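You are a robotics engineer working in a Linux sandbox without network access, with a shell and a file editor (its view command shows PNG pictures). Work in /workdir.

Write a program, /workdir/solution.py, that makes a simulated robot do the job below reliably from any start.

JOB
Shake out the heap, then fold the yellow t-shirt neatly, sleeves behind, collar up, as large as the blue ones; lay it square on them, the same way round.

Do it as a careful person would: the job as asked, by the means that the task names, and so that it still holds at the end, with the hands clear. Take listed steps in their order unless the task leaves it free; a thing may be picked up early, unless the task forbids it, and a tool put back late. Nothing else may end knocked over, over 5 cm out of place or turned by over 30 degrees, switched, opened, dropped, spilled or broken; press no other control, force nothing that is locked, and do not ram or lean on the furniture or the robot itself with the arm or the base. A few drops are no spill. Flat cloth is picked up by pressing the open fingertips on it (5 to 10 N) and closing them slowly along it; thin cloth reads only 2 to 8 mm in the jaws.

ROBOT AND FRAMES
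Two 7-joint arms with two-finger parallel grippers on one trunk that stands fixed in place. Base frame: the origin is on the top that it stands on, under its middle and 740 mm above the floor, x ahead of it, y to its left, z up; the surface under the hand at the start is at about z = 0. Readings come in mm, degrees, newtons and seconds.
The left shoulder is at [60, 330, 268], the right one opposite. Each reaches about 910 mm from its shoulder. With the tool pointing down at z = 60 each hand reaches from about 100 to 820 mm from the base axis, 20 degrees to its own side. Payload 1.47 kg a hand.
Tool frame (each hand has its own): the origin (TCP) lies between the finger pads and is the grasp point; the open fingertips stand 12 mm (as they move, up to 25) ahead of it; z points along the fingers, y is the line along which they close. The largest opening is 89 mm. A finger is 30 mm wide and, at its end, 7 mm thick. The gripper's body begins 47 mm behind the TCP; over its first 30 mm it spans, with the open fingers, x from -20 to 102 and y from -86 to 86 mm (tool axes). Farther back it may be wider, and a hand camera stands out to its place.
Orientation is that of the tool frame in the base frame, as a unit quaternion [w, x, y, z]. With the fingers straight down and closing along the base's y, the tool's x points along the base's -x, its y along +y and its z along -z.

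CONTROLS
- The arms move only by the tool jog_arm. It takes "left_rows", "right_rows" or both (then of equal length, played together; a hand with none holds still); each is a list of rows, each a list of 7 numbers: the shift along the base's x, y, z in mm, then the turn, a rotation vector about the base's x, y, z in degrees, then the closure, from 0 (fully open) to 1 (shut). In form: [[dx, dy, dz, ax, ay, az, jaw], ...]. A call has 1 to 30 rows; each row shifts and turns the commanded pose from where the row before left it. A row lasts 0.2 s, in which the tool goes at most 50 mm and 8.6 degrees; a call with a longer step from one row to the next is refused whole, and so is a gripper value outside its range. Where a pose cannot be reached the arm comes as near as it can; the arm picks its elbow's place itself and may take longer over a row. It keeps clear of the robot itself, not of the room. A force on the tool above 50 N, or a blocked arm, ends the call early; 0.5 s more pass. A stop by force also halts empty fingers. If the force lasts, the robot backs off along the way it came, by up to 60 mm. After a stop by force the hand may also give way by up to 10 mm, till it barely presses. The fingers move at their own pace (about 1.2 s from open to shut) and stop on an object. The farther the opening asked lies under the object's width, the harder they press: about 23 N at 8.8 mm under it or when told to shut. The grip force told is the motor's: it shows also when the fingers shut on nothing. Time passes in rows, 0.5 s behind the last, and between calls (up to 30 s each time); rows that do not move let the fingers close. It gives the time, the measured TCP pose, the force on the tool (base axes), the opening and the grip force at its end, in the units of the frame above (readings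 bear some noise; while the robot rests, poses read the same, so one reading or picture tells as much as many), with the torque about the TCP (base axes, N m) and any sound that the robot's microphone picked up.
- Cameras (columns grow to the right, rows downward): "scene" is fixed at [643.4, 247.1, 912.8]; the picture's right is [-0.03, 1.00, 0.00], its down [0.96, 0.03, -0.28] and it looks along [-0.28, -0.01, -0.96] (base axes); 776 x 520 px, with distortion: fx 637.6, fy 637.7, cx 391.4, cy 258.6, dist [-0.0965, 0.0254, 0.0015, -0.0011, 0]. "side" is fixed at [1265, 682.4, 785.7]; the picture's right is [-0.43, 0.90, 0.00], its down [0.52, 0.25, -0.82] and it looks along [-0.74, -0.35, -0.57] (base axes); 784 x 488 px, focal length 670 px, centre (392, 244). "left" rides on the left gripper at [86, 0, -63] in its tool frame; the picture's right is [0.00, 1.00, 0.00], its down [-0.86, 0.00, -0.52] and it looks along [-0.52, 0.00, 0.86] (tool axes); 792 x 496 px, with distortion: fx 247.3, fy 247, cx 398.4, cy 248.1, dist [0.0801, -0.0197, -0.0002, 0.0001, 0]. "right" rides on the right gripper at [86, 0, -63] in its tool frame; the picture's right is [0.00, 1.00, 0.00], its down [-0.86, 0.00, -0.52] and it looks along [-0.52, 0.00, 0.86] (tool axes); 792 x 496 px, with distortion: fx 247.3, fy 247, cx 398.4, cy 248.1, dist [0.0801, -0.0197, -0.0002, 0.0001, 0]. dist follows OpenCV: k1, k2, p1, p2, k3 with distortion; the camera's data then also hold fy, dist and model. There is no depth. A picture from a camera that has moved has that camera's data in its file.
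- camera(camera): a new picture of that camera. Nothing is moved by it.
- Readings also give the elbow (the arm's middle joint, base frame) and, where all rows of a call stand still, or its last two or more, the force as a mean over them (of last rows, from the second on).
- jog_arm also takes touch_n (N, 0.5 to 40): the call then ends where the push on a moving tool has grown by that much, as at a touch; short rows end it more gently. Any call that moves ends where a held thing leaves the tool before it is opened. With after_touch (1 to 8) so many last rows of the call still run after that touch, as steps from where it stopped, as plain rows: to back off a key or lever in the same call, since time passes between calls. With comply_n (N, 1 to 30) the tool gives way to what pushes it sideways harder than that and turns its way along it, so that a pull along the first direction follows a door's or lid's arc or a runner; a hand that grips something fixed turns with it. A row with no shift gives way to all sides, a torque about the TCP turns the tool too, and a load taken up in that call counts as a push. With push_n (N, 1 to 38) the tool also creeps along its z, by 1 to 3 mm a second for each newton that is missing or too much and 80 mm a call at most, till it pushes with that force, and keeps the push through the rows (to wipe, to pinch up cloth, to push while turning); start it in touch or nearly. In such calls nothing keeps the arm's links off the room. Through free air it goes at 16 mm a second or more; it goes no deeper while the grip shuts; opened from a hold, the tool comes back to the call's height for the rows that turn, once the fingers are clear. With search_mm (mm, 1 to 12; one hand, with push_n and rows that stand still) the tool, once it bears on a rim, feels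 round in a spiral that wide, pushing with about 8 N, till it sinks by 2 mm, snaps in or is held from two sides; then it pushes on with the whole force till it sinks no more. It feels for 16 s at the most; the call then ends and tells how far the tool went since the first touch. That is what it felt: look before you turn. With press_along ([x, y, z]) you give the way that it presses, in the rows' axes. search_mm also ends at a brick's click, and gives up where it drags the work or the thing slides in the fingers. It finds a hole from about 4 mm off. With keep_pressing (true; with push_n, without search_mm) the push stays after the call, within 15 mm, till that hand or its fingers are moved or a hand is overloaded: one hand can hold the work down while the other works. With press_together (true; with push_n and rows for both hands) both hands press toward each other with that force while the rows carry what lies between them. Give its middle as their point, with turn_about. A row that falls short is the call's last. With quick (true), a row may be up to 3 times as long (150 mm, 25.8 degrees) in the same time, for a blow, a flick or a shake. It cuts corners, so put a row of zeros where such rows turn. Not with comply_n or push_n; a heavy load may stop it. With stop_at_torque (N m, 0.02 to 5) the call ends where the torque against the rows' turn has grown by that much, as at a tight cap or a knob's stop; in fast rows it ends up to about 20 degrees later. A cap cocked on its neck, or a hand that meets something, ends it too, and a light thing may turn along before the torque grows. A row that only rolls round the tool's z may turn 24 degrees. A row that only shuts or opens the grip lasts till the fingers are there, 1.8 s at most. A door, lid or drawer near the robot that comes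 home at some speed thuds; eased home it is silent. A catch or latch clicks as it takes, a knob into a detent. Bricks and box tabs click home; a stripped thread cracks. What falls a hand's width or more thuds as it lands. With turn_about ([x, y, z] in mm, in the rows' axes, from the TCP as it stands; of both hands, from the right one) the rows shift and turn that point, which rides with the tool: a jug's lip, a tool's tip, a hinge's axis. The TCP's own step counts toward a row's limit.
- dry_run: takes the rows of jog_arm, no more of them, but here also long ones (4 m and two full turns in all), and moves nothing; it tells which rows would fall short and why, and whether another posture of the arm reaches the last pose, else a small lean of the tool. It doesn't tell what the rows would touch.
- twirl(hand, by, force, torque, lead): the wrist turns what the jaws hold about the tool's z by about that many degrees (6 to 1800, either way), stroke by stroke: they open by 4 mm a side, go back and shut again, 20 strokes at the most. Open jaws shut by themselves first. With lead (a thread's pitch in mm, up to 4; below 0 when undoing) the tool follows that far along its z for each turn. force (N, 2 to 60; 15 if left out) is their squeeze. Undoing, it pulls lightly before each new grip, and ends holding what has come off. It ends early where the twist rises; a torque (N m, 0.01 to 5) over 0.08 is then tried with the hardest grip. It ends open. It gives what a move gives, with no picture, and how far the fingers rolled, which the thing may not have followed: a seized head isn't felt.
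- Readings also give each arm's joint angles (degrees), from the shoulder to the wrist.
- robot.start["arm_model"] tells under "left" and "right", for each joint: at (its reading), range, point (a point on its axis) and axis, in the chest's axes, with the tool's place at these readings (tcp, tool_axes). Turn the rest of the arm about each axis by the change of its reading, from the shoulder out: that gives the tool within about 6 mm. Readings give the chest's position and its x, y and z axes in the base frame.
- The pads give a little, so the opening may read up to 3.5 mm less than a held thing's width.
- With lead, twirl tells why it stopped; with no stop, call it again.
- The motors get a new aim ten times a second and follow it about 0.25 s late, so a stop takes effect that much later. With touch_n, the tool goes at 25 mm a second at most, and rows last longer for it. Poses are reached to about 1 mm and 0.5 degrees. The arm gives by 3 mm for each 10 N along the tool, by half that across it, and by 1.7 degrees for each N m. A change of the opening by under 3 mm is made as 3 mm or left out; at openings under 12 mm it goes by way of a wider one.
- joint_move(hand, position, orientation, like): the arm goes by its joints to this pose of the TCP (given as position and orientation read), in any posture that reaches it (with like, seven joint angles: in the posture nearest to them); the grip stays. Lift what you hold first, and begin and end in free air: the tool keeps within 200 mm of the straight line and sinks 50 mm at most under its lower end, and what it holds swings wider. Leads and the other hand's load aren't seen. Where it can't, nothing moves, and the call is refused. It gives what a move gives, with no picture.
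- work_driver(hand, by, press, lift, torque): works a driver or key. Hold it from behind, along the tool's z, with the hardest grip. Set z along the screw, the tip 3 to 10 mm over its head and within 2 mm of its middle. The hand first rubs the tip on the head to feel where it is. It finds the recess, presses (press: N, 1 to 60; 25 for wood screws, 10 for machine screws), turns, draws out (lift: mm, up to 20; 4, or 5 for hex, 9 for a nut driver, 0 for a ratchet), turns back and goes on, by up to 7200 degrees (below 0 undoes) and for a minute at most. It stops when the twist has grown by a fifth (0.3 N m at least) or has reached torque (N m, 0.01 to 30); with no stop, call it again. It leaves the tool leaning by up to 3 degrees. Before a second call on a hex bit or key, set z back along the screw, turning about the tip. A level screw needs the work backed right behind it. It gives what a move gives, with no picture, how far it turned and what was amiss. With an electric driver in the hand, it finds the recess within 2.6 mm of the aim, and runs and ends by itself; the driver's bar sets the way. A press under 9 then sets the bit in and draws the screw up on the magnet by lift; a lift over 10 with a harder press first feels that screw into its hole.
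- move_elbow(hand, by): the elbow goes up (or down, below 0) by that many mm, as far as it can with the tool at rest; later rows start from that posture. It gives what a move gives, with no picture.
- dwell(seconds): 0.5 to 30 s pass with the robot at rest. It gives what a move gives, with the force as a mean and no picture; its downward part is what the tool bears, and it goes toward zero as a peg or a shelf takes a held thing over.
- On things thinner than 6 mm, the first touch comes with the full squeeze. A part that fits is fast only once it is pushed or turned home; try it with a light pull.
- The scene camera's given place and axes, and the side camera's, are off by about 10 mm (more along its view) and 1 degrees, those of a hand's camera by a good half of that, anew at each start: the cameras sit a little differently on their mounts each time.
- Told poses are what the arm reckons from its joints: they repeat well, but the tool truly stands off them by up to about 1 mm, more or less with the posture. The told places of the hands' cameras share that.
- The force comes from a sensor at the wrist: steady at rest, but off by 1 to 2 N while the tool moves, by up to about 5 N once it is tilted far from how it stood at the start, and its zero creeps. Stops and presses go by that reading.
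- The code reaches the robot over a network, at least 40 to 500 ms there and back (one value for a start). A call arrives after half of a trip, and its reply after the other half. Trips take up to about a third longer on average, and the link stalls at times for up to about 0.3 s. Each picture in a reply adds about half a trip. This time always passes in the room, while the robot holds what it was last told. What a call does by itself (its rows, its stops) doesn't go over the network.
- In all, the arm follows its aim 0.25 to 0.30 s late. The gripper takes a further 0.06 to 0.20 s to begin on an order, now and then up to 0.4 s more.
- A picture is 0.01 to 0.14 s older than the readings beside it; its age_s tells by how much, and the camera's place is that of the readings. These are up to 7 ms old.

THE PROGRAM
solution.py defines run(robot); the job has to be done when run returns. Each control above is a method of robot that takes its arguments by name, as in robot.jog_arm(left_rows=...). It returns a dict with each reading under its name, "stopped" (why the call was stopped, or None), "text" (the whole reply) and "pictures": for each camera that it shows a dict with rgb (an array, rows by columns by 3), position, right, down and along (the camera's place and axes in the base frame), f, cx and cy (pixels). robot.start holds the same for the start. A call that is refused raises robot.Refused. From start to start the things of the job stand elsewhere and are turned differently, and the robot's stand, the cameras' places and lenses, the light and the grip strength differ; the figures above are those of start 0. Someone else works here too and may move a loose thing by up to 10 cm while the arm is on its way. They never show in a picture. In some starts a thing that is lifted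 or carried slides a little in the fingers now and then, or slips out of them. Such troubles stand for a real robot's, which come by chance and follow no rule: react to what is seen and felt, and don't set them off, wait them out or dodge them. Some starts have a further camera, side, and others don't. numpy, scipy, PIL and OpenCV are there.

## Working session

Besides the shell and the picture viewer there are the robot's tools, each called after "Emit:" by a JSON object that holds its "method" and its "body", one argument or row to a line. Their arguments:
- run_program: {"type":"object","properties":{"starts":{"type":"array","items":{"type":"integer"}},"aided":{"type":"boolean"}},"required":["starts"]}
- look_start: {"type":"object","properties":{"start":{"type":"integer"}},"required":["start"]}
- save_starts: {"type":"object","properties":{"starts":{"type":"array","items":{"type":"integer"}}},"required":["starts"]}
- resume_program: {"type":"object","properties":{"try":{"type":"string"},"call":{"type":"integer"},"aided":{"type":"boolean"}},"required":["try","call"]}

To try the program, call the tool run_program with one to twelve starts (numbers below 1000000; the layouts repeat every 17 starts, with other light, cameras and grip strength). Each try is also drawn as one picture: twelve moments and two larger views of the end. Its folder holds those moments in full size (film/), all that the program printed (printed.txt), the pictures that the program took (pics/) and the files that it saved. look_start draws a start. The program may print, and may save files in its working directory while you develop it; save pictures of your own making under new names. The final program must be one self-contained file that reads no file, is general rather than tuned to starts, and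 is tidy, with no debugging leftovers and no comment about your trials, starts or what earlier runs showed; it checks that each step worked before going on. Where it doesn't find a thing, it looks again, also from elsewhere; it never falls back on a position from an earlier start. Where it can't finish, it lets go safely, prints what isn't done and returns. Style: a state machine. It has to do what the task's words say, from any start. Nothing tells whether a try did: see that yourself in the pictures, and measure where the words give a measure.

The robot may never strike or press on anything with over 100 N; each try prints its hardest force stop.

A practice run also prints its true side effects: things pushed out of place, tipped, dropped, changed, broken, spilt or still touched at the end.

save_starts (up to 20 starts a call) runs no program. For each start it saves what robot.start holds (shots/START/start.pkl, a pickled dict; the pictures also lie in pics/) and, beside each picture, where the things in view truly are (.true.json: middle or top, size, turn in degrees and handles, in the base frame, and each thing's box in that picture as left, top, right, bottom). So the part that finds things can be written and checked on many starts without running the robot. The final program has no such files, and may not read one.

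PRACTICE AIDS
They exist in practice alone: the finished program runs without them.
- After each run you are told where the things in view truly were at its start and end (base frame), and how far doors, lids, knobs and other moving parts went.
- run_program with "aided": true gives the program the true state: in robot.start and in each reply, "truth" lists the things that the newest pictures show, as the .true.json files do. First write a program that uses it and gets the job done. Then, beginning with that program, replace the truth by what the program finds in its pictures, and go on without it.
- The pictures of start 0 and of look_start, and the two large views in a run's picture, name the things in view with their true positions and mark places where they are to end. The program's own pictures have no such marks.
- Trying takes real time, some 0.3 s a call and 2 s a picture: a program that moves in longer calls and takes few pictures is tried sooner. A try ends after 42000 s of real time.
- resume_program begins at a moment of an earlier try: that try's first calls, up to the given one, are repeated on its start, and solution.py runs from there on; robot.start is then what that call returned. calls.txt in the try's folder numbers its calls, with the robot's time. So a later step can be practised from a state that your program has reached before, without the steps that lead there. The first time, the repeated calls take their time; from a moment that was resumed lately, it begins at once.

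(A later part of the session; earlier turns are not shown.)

```bash
cd /workdir && cat dev/lab.py | head -330; cat dev/pol.py dev/acts.py
```

```text
"""resume experiments: the next file in /workdir/q is run"""
import sys,os; sys.path.insert(0,'/workdir/dev')
import lib,traceback
from lib import *
from aid import Logged,chart_picture
class Wrap:
    def __init__(s,robot,n):
        s.r=robot; s.Refused=robot.Refused; s.start={**start(n),**{k:v for k,v in robot.start.items() if k!='pictures'}}
    def __getattr__(s,name): return getattr(s.r,name)
class Lab:
    def __init__(s,robot,n):
        s.robot=Logged(Wrap(robot,n)); s.robot.t=s.robot.start.get('time',0); s.body=Body(s.robot); s.room=Room(*ROOMS[n%17]); s.k=0
        s.room.pile=Box([-900,-900,0],0,(215,244),41)
        for h in HANDS: s.body.opening[h]=0.0 if s.body.width(h)<12 else WIDEST if s.body.width(h)>85 else s.body.width(h)
        s._h=None
    @property
    def handler(s):
        if s._h is None: s._h=Handler(s.body,s.room)
        return s._h
    def view(s,camera): return Handler.view(s,camera)
    def rows(s,hands=HANDS): return Rows(s.body,list(hands))
    def grip(s,tag=''):
        print('  GRIP',tag,*['%s w%.1f g%.0f z%.1f f%s'%(h[0],s.body.width(h),s.body.now[h+'_gripper_force'],s.body.pose(h)[0][2],np.array(s.body.now[h+'_force'])) for h in HANDS],flush=True)
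    def snap(s,tag,cameras=HANDS):
        out=[]
        for c in cameras:
            v=s.view(c); s.k+=1; cv2.imwrite(f'p{s.k:02d}_{tag}_{c}.jpg',v.rgb[...,::-1],[1,93]); out.append(v)
        return out
    def chart(s,tag,views,centre,half=330,height=4,marks=()):
        c=Chart(np.array(centre,float),half,views,s.room,height,step=max(half/220,.7)); s.k+=1
        im=chart_picture(c,None,marks); cv2.putText(im,tag,(4,16),0,.55,(255,255,255),2); cv2.imwrite(f'c{s.k:02d}_{tag}.jpg',im); return c
    def edge(s,hand,point,outward,view=None):
        """the true edge near a point, from the hand's picture"""
        view=view or s.view(hand); t=np.arange(-30,30,.5); across=np.cross(UP,outward)
        pts=at_height(point,3)+t[None,:,None]*outward+np.arange(-10,11,5)[:,None,None]*across
        y=cv2.remap(yellowness(view.rgb),view.project(pts),None,cv2.INTER_LINEAR)>0
        d=np.median(y.sum(1))*.5-30; print('  edge',hand,d); return at_height(point,0)+d*outward
    def frame_for(s,hand,outward,roll=0.,pitch=0.):
        """tool down, closing across an edge, nearest to the present yaw; roll lowers the outer finger"""
        now=bearing(s.body.pose(hand)[1][:,0]); yaw=now+wrap(2*(bearing(outward)+90-now))/2
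        return spin(np.radians(pitch)*tool_down(yaw)[:,1])@tool_down(yaw,roll,bearing(-outward))
def run(robot):
    for f in sorted(glob.glob('/workdir/q/*.py')):
        g=f.replace('/q/','/q/done/')
        try: os.rename(f,g)
        except OSError: continue
        print('EXPERIMENT',os.path.basename(f),time.strftime('%H:%M:%S'))
        env=dict(globals()); env['robot']=robot
        try: exec(open(g).read(),env)
        except Exception: traceback.print_exc(file=sys.stdout)
        print('END',time.strftime('%H:%M:%S')); return
F1=Frame([628,334,0],157.7)
def pinch(L,spec,close,force=7,rest=3,snap=True):
    """spec: hand -> dict(at, out, opening, margin, roll, along) ; close: openings of the closing rows"""
    hover={}
    for h,p in spec.items():
        out=p['out']; p['frame']=L.frame_for(h,np.cross(UP,out) if p.get('along') else out,p.get('roll',0),p.get('pitch',0))
        hover[h]=(at_height(p['at'],85),p['frame'])
    L.rows(spec).to(hover,240,{h:p['opening'] for h,p in spec.items()},2).play()
    near={}
    for h,p in spec.items():
        e=L.edge(h,p['at'],p['out']); mid=e+p['out']*(p['margin']-(15 if p.get('along') else p['opening']/2)); near[h]=(at_height(mid,p.get('z',4)+9),p['frame'])
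    L.rows(spec).to(near,120).play()
    r=L.rows(spec).rest(rest); n=len(close)
    for k,gap in enumerate(close):
        r.by({h:-p['out']*p['opening']/2*p.get('shift',.8)*(not p.get('along'))/n for h,p in spec.items()},opening=float(gap))
    r.play(push_n=force,press_along=[0,0,-1]); L.grip('shut')
    if snap: L.snap('shut',spec)
def pinch2(L,spec,close=(0,),force=7,rest=3,refine=True):
    """spec: hand -> dict(at, out, opening, depth, skew, roll, pitch)"""
    hover={}
    for h,p in spec.items():
        p['axis']=heading(bearing(p['out'])+p.get('skew',0)); p['frame']=L.frame_for(h,p['axis'],p.get('roll',0),p.get('pitch',0)); p.setdefault('opening',30)
        hover[h]=(at_height(p['at'],p.get('z',0)+70),p['frame'])
    L.rows(spec).to(hover,240,{h:p['opening'] for h,p in spec.items()},2).play()
    near={}
    for h,p in spec.items():
        p['edge']=L.edge(h,p['at'],p['out']) if refine else p['at']; mid=p['edge']-p['out']*p.get('depth',10)
        near[h]=(at_height(mid,p.get('z',0)+p.get('above',9)+15*abs(np.sin(np.radians(p.get('pitch',0))))+20*abs(np.sin(np.radians(p.get('roll',0))))),p['frame'])
    L.rows(spec).to(near,150).play()
    r=L.rows(spec).rest(rest); n=len(close)
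    for k,gap in enumerate(close):
        r.by({h:-p['axis']*(p['axis']@p['out'])*p['opening']/2*p.get('shift',.8)/n for h,p in spec.items()},opening=float(gap))
    r.play(push_n=force,press_along=[0,0,-1]); L.grip('shut')
def probe(L,spec,tag,**k):
    print('PROBE',tag,{h:{a:b for a,b in p.items() if a not in('at','out')} for h,p in spec.items()})
    pinch2(L,spec,**k); L.rows(spec).by(35*UP,180).play(); L.grip('up'); L.snap(tag,spec)
    L.rows(spec).by({h:-32*UP+p['out']*12 for h,p in spec.items()},180).by(0*UP,opening=30.).by(40*UP).play()

class X(Lab):
    """experiments with the real handler"""
    def __init__(s,robot,n,pile):
        super().__init__(robot,n); s.room.pile=Box([pile[0],pile[1],0],pile[2],(210,233),41.); s.eyes=Eyes(s.handler); s.outline=None
        s.cam='side' if 'side' in s.robot.start['pictures'] else 'scene'
    def see(s,tag,points,height=4,frame=None,half=330,lines=()):
        s.outline,s.views=s.eyes.shirt(points,height); c=Chart(s.outline.centre,half,s.views,s.room,height,step=half/330); s.k+=1
        im=chart_picture(c,s.outline); cv2.putText(im,tag,(4,16),0,.55,(255,255,255),2); cv2.imwrite(f'c{s.k:02d}_{tag}.jpg',im)
        pickle.dump((s.outline,s.views),open(f'see_{tag}.pkl','wb')); print('  SEE',tag,'area',s.outline.area,s.robot.yellow and {k:s.robot.yellow.get(k) for k in('size','top_z','lies_open','own_corners','neck')},flush=True)
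    def take(s,grips,courses,height=4):
        s.handler.approach(courses)
        for h,c in courses.items():
            if s.outline is not None:
                d=s.eyes.aim(h,grips[h].middle,s.outline,height); print('  AIM',h,d); c.positions=c.positions+d
        s.handler.pinch(grips,courses); s.grip('shut')
    def side(s,tag): s.snap(tag,[s.cam])
def describe(courses):
    for h,c in courses.items():
        print('  COURSE',h,'strain %.1f'%c.strain)
        for p,f in zip(c.positions,c.frames): print('      ',p.round(),'yaw %.0f lean %.0f toward %.0f'%(bearing(f[:,0]),np.degrees(np.arccos(-f[2,2])),bearing(f[:,2])))
def hh_lay(L,frame,spot,shake=False,tension=3.):
    h=L.handler; S=Spots.__new__(Spots); S.handler=h
    sides=dict(zip(HANDS,(1,-1) if frame.side[1]>0 else (-1,1)))
    grips={k:Grip(frame.at([sides[k]*158,0])+3*UP,-frame.up) for k in HANDS}
    shares=np.array([1,.7,.35,0]); paths={}
    for k in HANDS:
        o=(1 if (spot.side[1]>0)==(k=='left') else -1)*168; paths[k]=spot.at(np.c_[o+0*shares,25+shares*520])+(shares*450+12)[:,None]*UP
    c=h.plan(S.lay_keys(grips,spot,paths)); describe(c); L.take(grips,c)
    L.rows().by(25*UP,130).along(c,[2],300).along(c,[3,4],420).play(); L.grip('top')
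    h.stretch(c,5); L.grip('stretched'); L.side('hang')
    L.rows().along(c,[5],240).along(c,[6],300).play(); L.grip('mid'); L.side('mid')
    L.rows().along(c,[7,8],300).play(); L.grip('down'); L.side('down'); L.snap('down')
    h.let_go(c)
def fold(L,grips,targets,tag,keys=None,height=5,speed=170):
    h=L.handler; p=h.plan_any([o for _,o in h.hands_for(list(zip(grips,targets)))],keys or fold_keys); g,c=p; describe(c); L.take(g,c,height)
    n=len(next(iter(c.values())).positions)
    L.rows(c).along(c,range(2,5),speed).play(); L.side(tag+'_mid')
    L.rows(c).along(c,range(5,n-2),speed).play(); L.grip('over'); L.snap(tag+'_over',[*c,L.cam]); h.let_go(c)
def mirror(frame,grip,axis,line,z):
    p=frame.local(grip.held); p[axis]=2*line-p[axis]; return frame.at(p)+z*UP

def drop(frame,gap): return np.abs(frame[2,:2])@[15,gap/2+7]
def let_go2(L,c):
    gap=max(L.body.width(h) for h in c)+20; up={h:(sag(x.frames[-3],gap+6)-sag(x.frames[-3],0))*UP for h,x in c.items()}
    (L.rows(c).by({h:u+.5*UP for h,u in up.items()},opening=gap,least=2).to({h:(x.positions[-2]+up[h],x.frames[-2]) for h,x in c.items()},120)
      .to(poses(c,-1),250,WIDEST).play())
def hh_lay2(L,frame,spot):
    h=L.handler; sides=dict(zip(HANDS,(1,-1) if frame.side[1]>0 else (-1,1))); keys={}; hem=100-np.mean([L.outline.extent(frame.at([x,100]),-frame.up) for x in(-140,140)]); print('hem',hem)
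    grips={k:Grip(frame.at([sides[k]*L.outline.extent(frame.at([0,16]),sides[k]*frame.side),hem+4])+3*UP,sides[k]*frame.side) for k in HANDS}
    span=norm(grips['left'].held-grips['right'].held); mid=(grips['left'].held+grips['right'].held)/2; print('span',span)
    a0=bearing(grips['left'].held-grips['right'].held); ends={k:(1 if (spot.side[1]>0)==(k=='left') else -1) for k in HANDS}; turn=wrap(bearing(ends['left']*spot.side)-a0)
    top=spot.at([0,535])+462*UP
    for k,g in grips.items():
        s=1 if k=='left' else -1; yaw=g.yaws(h.bases[k])[0]; ks=g.keys(yaw,h.bases[k])
        for sh,he in((.1,.3),(.55,.8),(1,1)): ks.append(Key(at_height(mid+sh*(top-mid)+s*heading(a0+sh*turn)*(span/2-4+10*sh),he*462),yaw+sh*turn,85*he,40*he+35,40))
        out=ends[k]*spot.side
        for sh,w,roll,pitch in((.7,10,75,60),(.35,10,55,55),(.08,8,35,40)): ks.append(Key(spot.at([0,15+sh*520])+out*(span/2+w)+(sh*450+12)*UP,yaw+turn,roll,pitch,30))
        way=unit(out-.5*spot.up); end=spot.at([0,13])+out*(span/2)+10*UP
        ks+=[Key(p,yaw+turn,12,25,20,-22*way) for p in(end,end+30*way,end+30*way+HOVER*UP)]; keys[k]=ks
    c=h.plan(keys); describe(c); L.take(grips,c)
    L.rows().by(25*UP,130).along(c,[2],300).along(c,[3,4],420).rest(1).along(c,[5,6,7,8],300).play(); L.grip('down'); L.snap('down',[*HANDS,L.cam]); let_go2(L,c)
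def hh_lay3(L,frame,spot,alpha=40):
    h=L.handler; sides=dict(zip(HANDS,(1,-1) if frame.side[1]>0 else (-1,1))); keys={}; hem=100-np.mean([L.outline.extent(frame.at([x,100]),-frame.up) for x in(-140,140)])
    grips={k:Grip(frame.at([s*(L.outline.extent(frame.at([0,25]),s*frame.side)-1),hem+1])+3*UP,heading(frame.angle+180+s*alpha),12) for k,s in sides.items()}
    span=norm(grips['left'].held-grips['right'].held); mid=(grips['left'].held+grips['right'].held)/2; print('span',span)
    a0=bearing(grips['left'].held-grips['right'].held); ends={k:(1 if (spot.side[1]>0)==(k=='left') else -1) for k in HANDS}; turn=wrap(bearing(ends['left']*spot.side)-a0)
    top=spot.at([0,535])+462*UP
    for first in(0,1):
      for second in(0,1):
        for (k,g),pick in zip(grips.items(),(first,second)):
            s=1 if k=='left' else -1; yaw=g.yaws(h.bases[k])[-pick]; ks=g.keys(yaw,h.bases[k])
            twist=turn-wrap(2*(yaw-a0))*(ends[k]!=sides[k]); print(k,'yaw',yaw,'twist',twist)
            for sh,he in((.1,.3),(.55,.8),(1,1)): ks.append(Key(at_height(mid+sh*(top-mid)+s*heading(a0+sh*turn)*(span/2-4+10*sh),he*462),yaw+sh*(turn+twist)/2,85*he,40*he+35,40))
            out=ends[k]*spot.side
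            for sh,w,roll,pitch in((.7,10,75,60),(.35,10,55,55),(.08,8,35,40)): ks.append(Key(spot.at([0,15+sh*520])+out*(span/2+w)+(sh*450+12)*UP,yaw+twist+sh*(turn-twist)/2,roll,pitch,20+30*sh))
            way=heading(spot.angle+180+ends[k]*alpha); end=spot.at([0,15])+out*(span/2)+8*UP
            ks+=[Key(p,yaw+twist,22,25,15,-22*way) for p in(end,end+28*way,end+28*way+HOVER*UP)]; keys[k]=ks
        c=h.plan(keys)
        if c: break
      if c: break
    describe(c); L.take(grips,c); L.snap('shut',HANDS)
    L.rows().by(25*UP,130).along(c,[2],300).along(c,[3,4],420).rest(1).along(c,[5,6,7,8],300).play(); L.grip('down'); L.snap('down',[*HANDS,L.cam]); let_go2(L,c)
def fold2(L,grips,targets,tag,height=5,speed=200,snap=False):
    h=L.handler; g,c=next(filter(None,(h.plan_any([o for _,o in h.hands_for(list(zip(grips,targets)))],fold_keys) for _ in range(5)))); describe(c); L.take(g,c,height)
    n=len(next(iter(c.values())).positions)
    if snap: L.rows(c).along(c,range(2,5),speed).play(); L.snap(tag+'_mid',[*c,L.cam])
    L.rows(c).along(c,range(5 if snap else 2,n-2),speed).play(); L.grip('over'); L.snap(tag+'_over',[*c,L.cam][:3 if snap else 1]); let_go2(L,c)
def refit(L,F,folds,busy):
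    p=pattern(folds); p=p[(p[:,0]*busy<70)&(np.abs(p[:,0])<175)]; F=fit_pattern(L.outline,p,[F]); print('  FRAME',F.origin,round(F.angle,1),*[side_profile(L.outline,F,s)[1][::2] for s in(1,-1)],sep='\n   '); return F
def hang_keys(g,aim,yaw,base):
    goal,ahead,z=aim; turn=wrap(bearing(ahead)-bearing(g.outward)); ks=g.keys(yaw,base); top=goal-ahead*235+(z+225)*UP
    ks+=[Key(g.held+g.outward*70+35*UP,yaw,15,30,10),Key(g.held-g.outward*40+200*UP,yaw,25,30,15),Key(g.held-g.outward*80+290*UP,yaw,25,30,15),Key(top+40*UP,yaw+turn,25,30,10),Key(top,yaw+turn,20,25,8)]
    ks+=[Key(goal-ahead*d+(z+e)*UP,yaw+turn,12,20,6,-l*ahead) for d,e,l in((130,135,12),(50,55,22),(0,16,26),(-25,20,26),(-25,120,12))]
    return ks

def tip(outline,near,outward,radius=60):
    rim=outline.rim[norm(outline.rim-at_height(near,0))<radius]; out=rim@outward; w=np.maximum(out-out.max()+14,0); p=w@rim/w.sum()
    return p+outward*(out.max()-p@outward)
def fold_keys3(grip,aim,yaw,base):
    target,crease,pull=aim; way=target-grip.held; radius=max(norm(way[:2])/2,28); twist=wrap(2*(crease-yaw)); ahead=heading(2*crease-bearing(grip.outward))
    arc=[(s,grip.held+s*way+e*radius*UP+pull*min(s*5,1,(1-s)*8)) for s,e in((.12,.33),(.3,.68),(.5,.85),(.7,.66),(.88,.31),(1,0))]; beyond=target+28*ahead
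    keys=grip.keys(yaw,base)
    for (s,p),lean in zip(arc+[(1,beyond+3*UP),(1,beyond+HOVER*UP)],FOLD_LEANS):
        forced=easy_lean(p-base); keys.append(Key(p,yaw+s*twist,6+lean+forced+.15*p[2],28+forced,15,-lean*max(1-forced/25,0)*ahead))
    return keys
def best_plan(h,jobs,keys):
    for _ in range(5):
        p=h.plan_any([o for _,o in h.hands_for(jobs)],keys)
        if p: return p
def do(L,plan,tag,height,speed,stops=()):
    g,c=plan; describe(c); L.take(g,c,height); n=len(next(iter(c.values())).positions); k=2
    for stop in (*stops,n-2):
        L.rows(c).along(c,range(k,stop),speed).play(); k=stop; L.grip(tag); L.snap(f'{tag}{stop}',[*c,L.cam] if stop<n-2 else [L.cam])
    let_go2(L,c)
def half(L,F,alpha=45,over=25,depth=13,z=22,pull=4):
    hem=100-np.mean([L.outline.extent(F.at([x,100]),-F.up) for x in(-80,0,80)]); jobs=[]; top=200+np.mean([L.outline.extent(F.at([x,200]),F.up) for x in(-54,54)]); print('hem',hem,'top',top)
    for s in(1,-1):
        out=heading(F.angle-s*alpha); g=Grip(tip(L.outline,F.at([s*110,450]),out)+6*UP,out,depth); jobs.append((g,(mirror(F,g,1,(hem+top-over)/2,z),F.angle+90,s*pull*F.side)))
    do(L,best_plan(L.handler,jobs,fold_keys3),'half',8,240,[5])
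def track_keys(grip,track,yaw,base):
    places,angles=track; keys=grip.keys(yaw,base); end=places[-1]+22*heading(angles[-1])
    for p,a in zip([*places,end+3*UP,end+HOVER*UP],[*angles,angles[-1],angles[-1]]):
        forced=easy_lean(p-base); keys.append(Key(p,yaw+a-angles[0],14+forced,25+forced,10,-28*max(1-forced/25,0)*heading(a)))
    return keys
def tow(L,g,length,turn,z=16,tag='tow'):
    n=max(int(length/60),2); a=bearing(g.outward)+np.linspace(0,turn,n+1); p=at_height(g.held,z)+25*g.outward+np.r_[[0*UP],np.cumsum(length/n*heading((a[1:]+a[:-1])/2),0)]
    do(L,best_plan(L.handler,[(g,(p,a))],track_keys),tag,15,150)
def look_packet(L,tag,at,angle,height=15):
    L.see(tag,ring(at,190),height,half=220); b=L.outline.box().facing(angle); print('BOX',tag,b.origin,round(b.angle,1),b.size); L.side(tag); return b
def lift_keys(grip,aim,yaw,base):
    b,goal,z=aim; local=b.local(grip.held); hang=b.size[1]/2+local[1]; turn=wrap(goal.angle-b.angle); wide=local+[4*np.sign(local[0]),0]; keys=grip.keys(yaw,base)
    for f,t,back,up in((b,0,.2*hang,.35*hang),(b,0,.7*hang,.9*hang),(b,0,.9*hang,hang+z+25),(goal,turn,hang+25,hang+z+25),(goal,turn,hang+15,.92*hang+z),(goal,turn,.55*hang,.55*hang+z),(goal,turn,.15*hang,.18*hang+z+12)):
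        keys.append(Key(f.at(wide-[0,back])+up*UP,yaw+t,15+.15*up,28+.1*up,20))
    ahead=heading(bearing(grip.outward)+turn); end=goal.at(local)+(z+16)*UP
    return keys+[Key(p,yaw+turn,20,25,12,-24*ahead) for p in(end,end+26*ahead+3*UP,end+26*ahead+HOVER*UP)]
def corner_grip(L,b,corner,alpha=45,depth=14,z=8):
    out=unit(b.side*corner[0]*np.sin(np.radians(alpha))+b.up*corner[1]*np.cos(np.radians(alpha))); return Grip(tip(L.outline,b.at(np.array(corner)*b.size/2),out)+z*UP,out,depth)
def fold_keys4(grip,aim,yaw,base,H=68):
    target,crease,pull=aim; way=target-grip.held; twist=wrap(2*(crease-yaw)); ahead=heading(2*crease-bearing(grip.outward))
    arc=[(t,grip.held+s*way+e*H*UP+pull*min(s*5,1,(1-s)*8)) for s,e,t in((.08,.5,.05),(.22,.95,.22),(.5,1,.6),(.78,.85,.9),(.92,.4,1),(1,0,1))]; beyond=target+28*ahead
    keys=grip.keys(yaw,base)
    for (t,p),lean in zip(arc+[(1,beyond+3*UP),(1,beyond+HOVER*UP)],(0,8,18,22,24,24,24,12)):
        forced=easy_lean(p-base); keys.append(Key(p,yaw+t*twist,14+forced+.1*p[2],24+forced,15,-lean*max(1-forced/35,0)*ahead))
    return keys
"""on-policy states of the local cloth: the net chooses, the oracle now and then"""
import sys; sys.path.insert(0,'/workdir/dev')
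import gen,acts,net,os,pickle,time,itertools
from net import Net
import numpy as np
from lib import norm,bearing,unit,heading
WORTH={'HH':(1.,362),'AA':(.62,360),'SS':(.55,520),'AS':(.55,440),'HS':(.5,520),'AH':(.42,510)}
def choose(o,p,rng,stale):
    mid=o.rim+14*o.inward; ok=o.inside(mid)>6; peaks=[]
    for k,part in enumerate('HSA'):
        ch=(p[:,k]+norm(o.rim-o.centre)/1e4)*ok*rng.uniform(.9,1,len(p))
        for _ in range(3):
            b=ch.argmax()
            if ch[b]: peaks.append((part,min(ch[b],1),b))
            ch=ch*(norm(mid-mid[b])>70)
    found=[(.1+.15*c,'one',[i]) for _,c,i in peaks]
    for (a,ca,i),(b,cb,j) in itertools.combinations(peaks,2):
        name=''.join(sorted(a+b)); w,span=WORTH[name]
        if 170<norm(mid[i]-mid[j])<span: found.append((w*ca*cb+.18*(ca+cb-2*ca*cb),name,[i,j]))
    w,name,idx=max(found,key=lambda f:f[0]*rng.uniform(.85,1.15)*.55**stale.get(f[1],0))
    return name,[mid[i] for i in idx],[bearing(o.inward[i]) for i in idx]
def run(seed,until,netname):
    rng=np.random.default_rng(seed); f=open(f'/workdir/data/g{seed}.pkl','ab')
    while time.time()<until and not os.path.exists('/workdir/data/stop'):
        try: N=pickle.load(open(f'/workdir/data/{netname}.net','rb'))
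        except Exception: time.sleep(1); continue
        mi=int(rng.integers(len(gen.MESHES))); c=gen.make(mi,rng); acts.heap(c,rng); act=dict(kind='heap'); stale={}; last=None; area=0
        for k in range(12):
            shift=np.r_[c.x[:,:2].mean(0),0]; c.set(c.x[:,:3]-shift); s=gen.Seen(c)
            if not np.isfinite(c.x).all() or s.area<15000: break
            if 'left' in act: act['left']=act['left']-shift
            pickle.dump(dict(mi=mi,k=k,x=c.x[:,:3].astype('f2'),area=s.area,cross=c.cross,best={a:b[0] for a,b in s.best.items()},par=(c.ell,c.mu,c.mug,c.th),policy=netname,**act),f); f.flush()
            if s.area>160000: break
            stale={act['kind']:stale.get(act['kind'],0)+1} if s.area<1.1*area else {}; area=s.area
            o,_=net.observe(c,c.x,rng); kind,p,a=choose(o,N(o),rng,stale); slip=rng.random()<.03
            def spy(h,ahead):
                if slip: c.drop(int(rng.integers(len(p))))
            sign=int(rng.choice([-1,1])); h=acts.pick(c,p,[x+rng.normal()*10 for x in a],rng,sign,'jerk' if len(p)>1 else None,spy=spy,speed=rng.uniform(280,420))
            act=dict(kind=kind,slip=slip,uv=h.uv,span=getattr(h,'span',0),hang=getattr(h,'hang',0),sign=sign,ahead=getattr(h,'ahead',None),left=h.p.copy())
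if __name__=='__main__': run(int(sys.argv[1]),time.time()+float(sys.argv[2]),sys.argv[3])
"""picks on the local cloth without arms"""
from draw import *
import time
UPv=np.array([0,0,1.]); un=lambda v:v/max(nrm(v),1e-9)
hd=lambda a:np.array([np.cos(np.radians(a)),np.sin(np.radians(a)),0]); brg=lambda v:np.degrees(np.arctan2(v[1],v[0]))
def down(closing): y=hd(closing); return np.stack([np.cross(y,-UPv),y,-UPv],1)
def tension(c,name):
    """pull of the cloth on a hand, in cloth weights"""
    m=np.zeros(c.n,bool); m[c.pins[name][0]]=1; a,b=c.ei.T; e=np.flatnonzero(m[a]!=m[b]); d=(c.x[b[e],:3]-c.x[a[e],:3])*np.where(m[a[e]],1,-1)[:,None]
    return (d*np.maximum(1-c.rest[e]/nrm(d),0)[:,None]).sum(0)/c.dt**2/9810/c.n
class Hands:
    DT=.048
    def __init__(s,c,points,closings,opening=42.,depth=60):
        s.c=c; s.p=np.array([[p[0],p[1],6.] for p in points]); s.a=np.array(closings,float); s.sq=0.
        for k in range(len(s.p)):
            z=c.layers(s.p[k])[0]; s.p[k,2]=max(z[0]*.45 if len(z) else 0,3)
        s.got=[c.grab(k,s.p[k],down(s.a[k]),opening,depth) for k in range(len(s.p))]
        s.uv=[c.uv[c.pins[k][0]] if k in c.pins else np.zeros((0,2)) for k in range(len(s.p))]
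        s.f=[s.p.copy(),s.p.copy()]; s.to(s.p,T=.3,sq=1.)
    def tick(s):
        s.f[0]+=(s.p-s.f[0])*.38; s.f[1]+=(s.f[0]-s.f[1])*.38
        s.c.advance(s.DT,{k:(s.f[1][k],down(s.a[k]),s.sq) for k in range(len(s.p))})
    def to(s,p,speed=300,T=None,a=None,sq=None):
        p=np.array(p,float)+0*s.p; n=max(int(round((T or nrm(p-s.p).max()/speed)/s.DT)),1); p0,a0,q0=s.p.copy(),s.a.copy(),s.sq
        for i in range(1,n+1):
            t=i/n; s.p=p0+t*(p-p0)
            if a is not None: s.a=a0+t*(a-a0)
            if sq is not None: s.sq=q0+t*(sq-q0)
            s.tick()
        return s
    def by(s,d,speed=300,**k): return s.to(s.p+d,speed,**k)
    def rest(s,T): return s.to(s.p,T=T)
    def stretch(s,most=560,limit=.55):
        u=un(s.p[0]-s.p[1])
        while nrm(s.p[0]-s.p[1])<most and len(s.c.pins)==2 and tension(s.c,1)@u-tension(s.c,0)@u<2*limit: s.by(np.array([u,-u])*5,T=s.DT)
        s.p=s.f[1]+np.array([-u,u])*5
    def release(s,settle=1.,sq=.4):
        s.rest(.3); s.to(s.p,T=.15,sq=sq)
        for k in range(len(s.p)): s.c.drop(k)
        s.c.settle(settle)
def pick(c,points,closings,rng,sign=1,shake='jerk',top=None,spy=None,speed=350,ahead=None):
    h=Hands(c,points,closings); two=len(points)==2
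    if not c.pins: return h
    ahead=np.cross(UPv,un((h.p[0]-h.p[1])*[1,1,0]))*sign if two else hd(closings[0]+180+rng.uniform(-70,70)) if ahead is None else ahead
    top=top or (rng.uniform(470,540) if two else rng.uniform(500,620)); d=hd(rng.uniform(0,360))*rng.uniform(0,300)
    mid=h.p.mean(0); narrow=(mid-h.p)*.12
    h.by(25*UPv,130).by(.1*d+top*.25*UPv+narrow,300); a=h.a.copy()
    if two: a=a+((brg(ahead)-a+90)%180-90)*rng.uniform(.3,1)
    h.to((h.p+.9*d)*[1,1,0]+top*UPv,420,a=a)
    if two: h.rest(.3); h.stretch()
    h.span=nrm(h.p[0]-h.p[-1]); h.rest(.2)
    for _ in range(2 if shake else 0):
        if shake=='jerk': h.by(-140*UPv,700).by(140*UPv,700)
        elif shake=='swing': h.by(110*ahead,550).by(-110*ahead,550)
    h.rest(.5); h.hang=top-c.x[:,2].min()
    if spy: spy(h,ahead)
    L=min(h.hang+20,top) ; h.to(h.p*[1,1,0]+L*UPv,speed); h.to((h.p+ahead*(L+rng.uniform(0,70)))*[1,1,0]+12*UPv,speed); h.release(); h.ahead=ahead
    return h
def heap(c,rng):
    c.flat(angle=rng.uniform(0,360),face=rng.choice([-1,1])); i=rng.integers(c.n); h=Hands(c,[c.x[i]],[0]); h.by(520*UPv,700).rest(.3)
    for z in np.linspace(450,70,5): h.to(np.r_[c.x[:,:2].mean(0)+rng.normal(size=2)*35,z],400,a=h.a+rng.normal()*30)
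    h.release()
def magic(c,names):
    """bring marks out of any state into two hands"""
    R=down(0); p=np.array([c.at(k) for k in names]); h=Hands.__new__(Hands); h.c=c; h.p=p; h.a=np.zeros(len(p)); h.sq=0; h.f=[p.copy(),p.copy()]
    for k,nm in enumerate(names): c.pins[k]=[np.array([c.marks[nm]]),np.zeros((1,3)),np.zeros((1,3)),0]
    c.weights(); return h
def mask_of(c,step=4.,half=400):
    o=(c.x[:,:2].min(0)+c.x[:,:2].max(0))/2-half; z,a,b,cnt=geometry(c,c.x,o,step,int(2*half/step)); return o,z,a,cnt
def area(c): return (mask_of(c)[1]>0).sum()*16.
```

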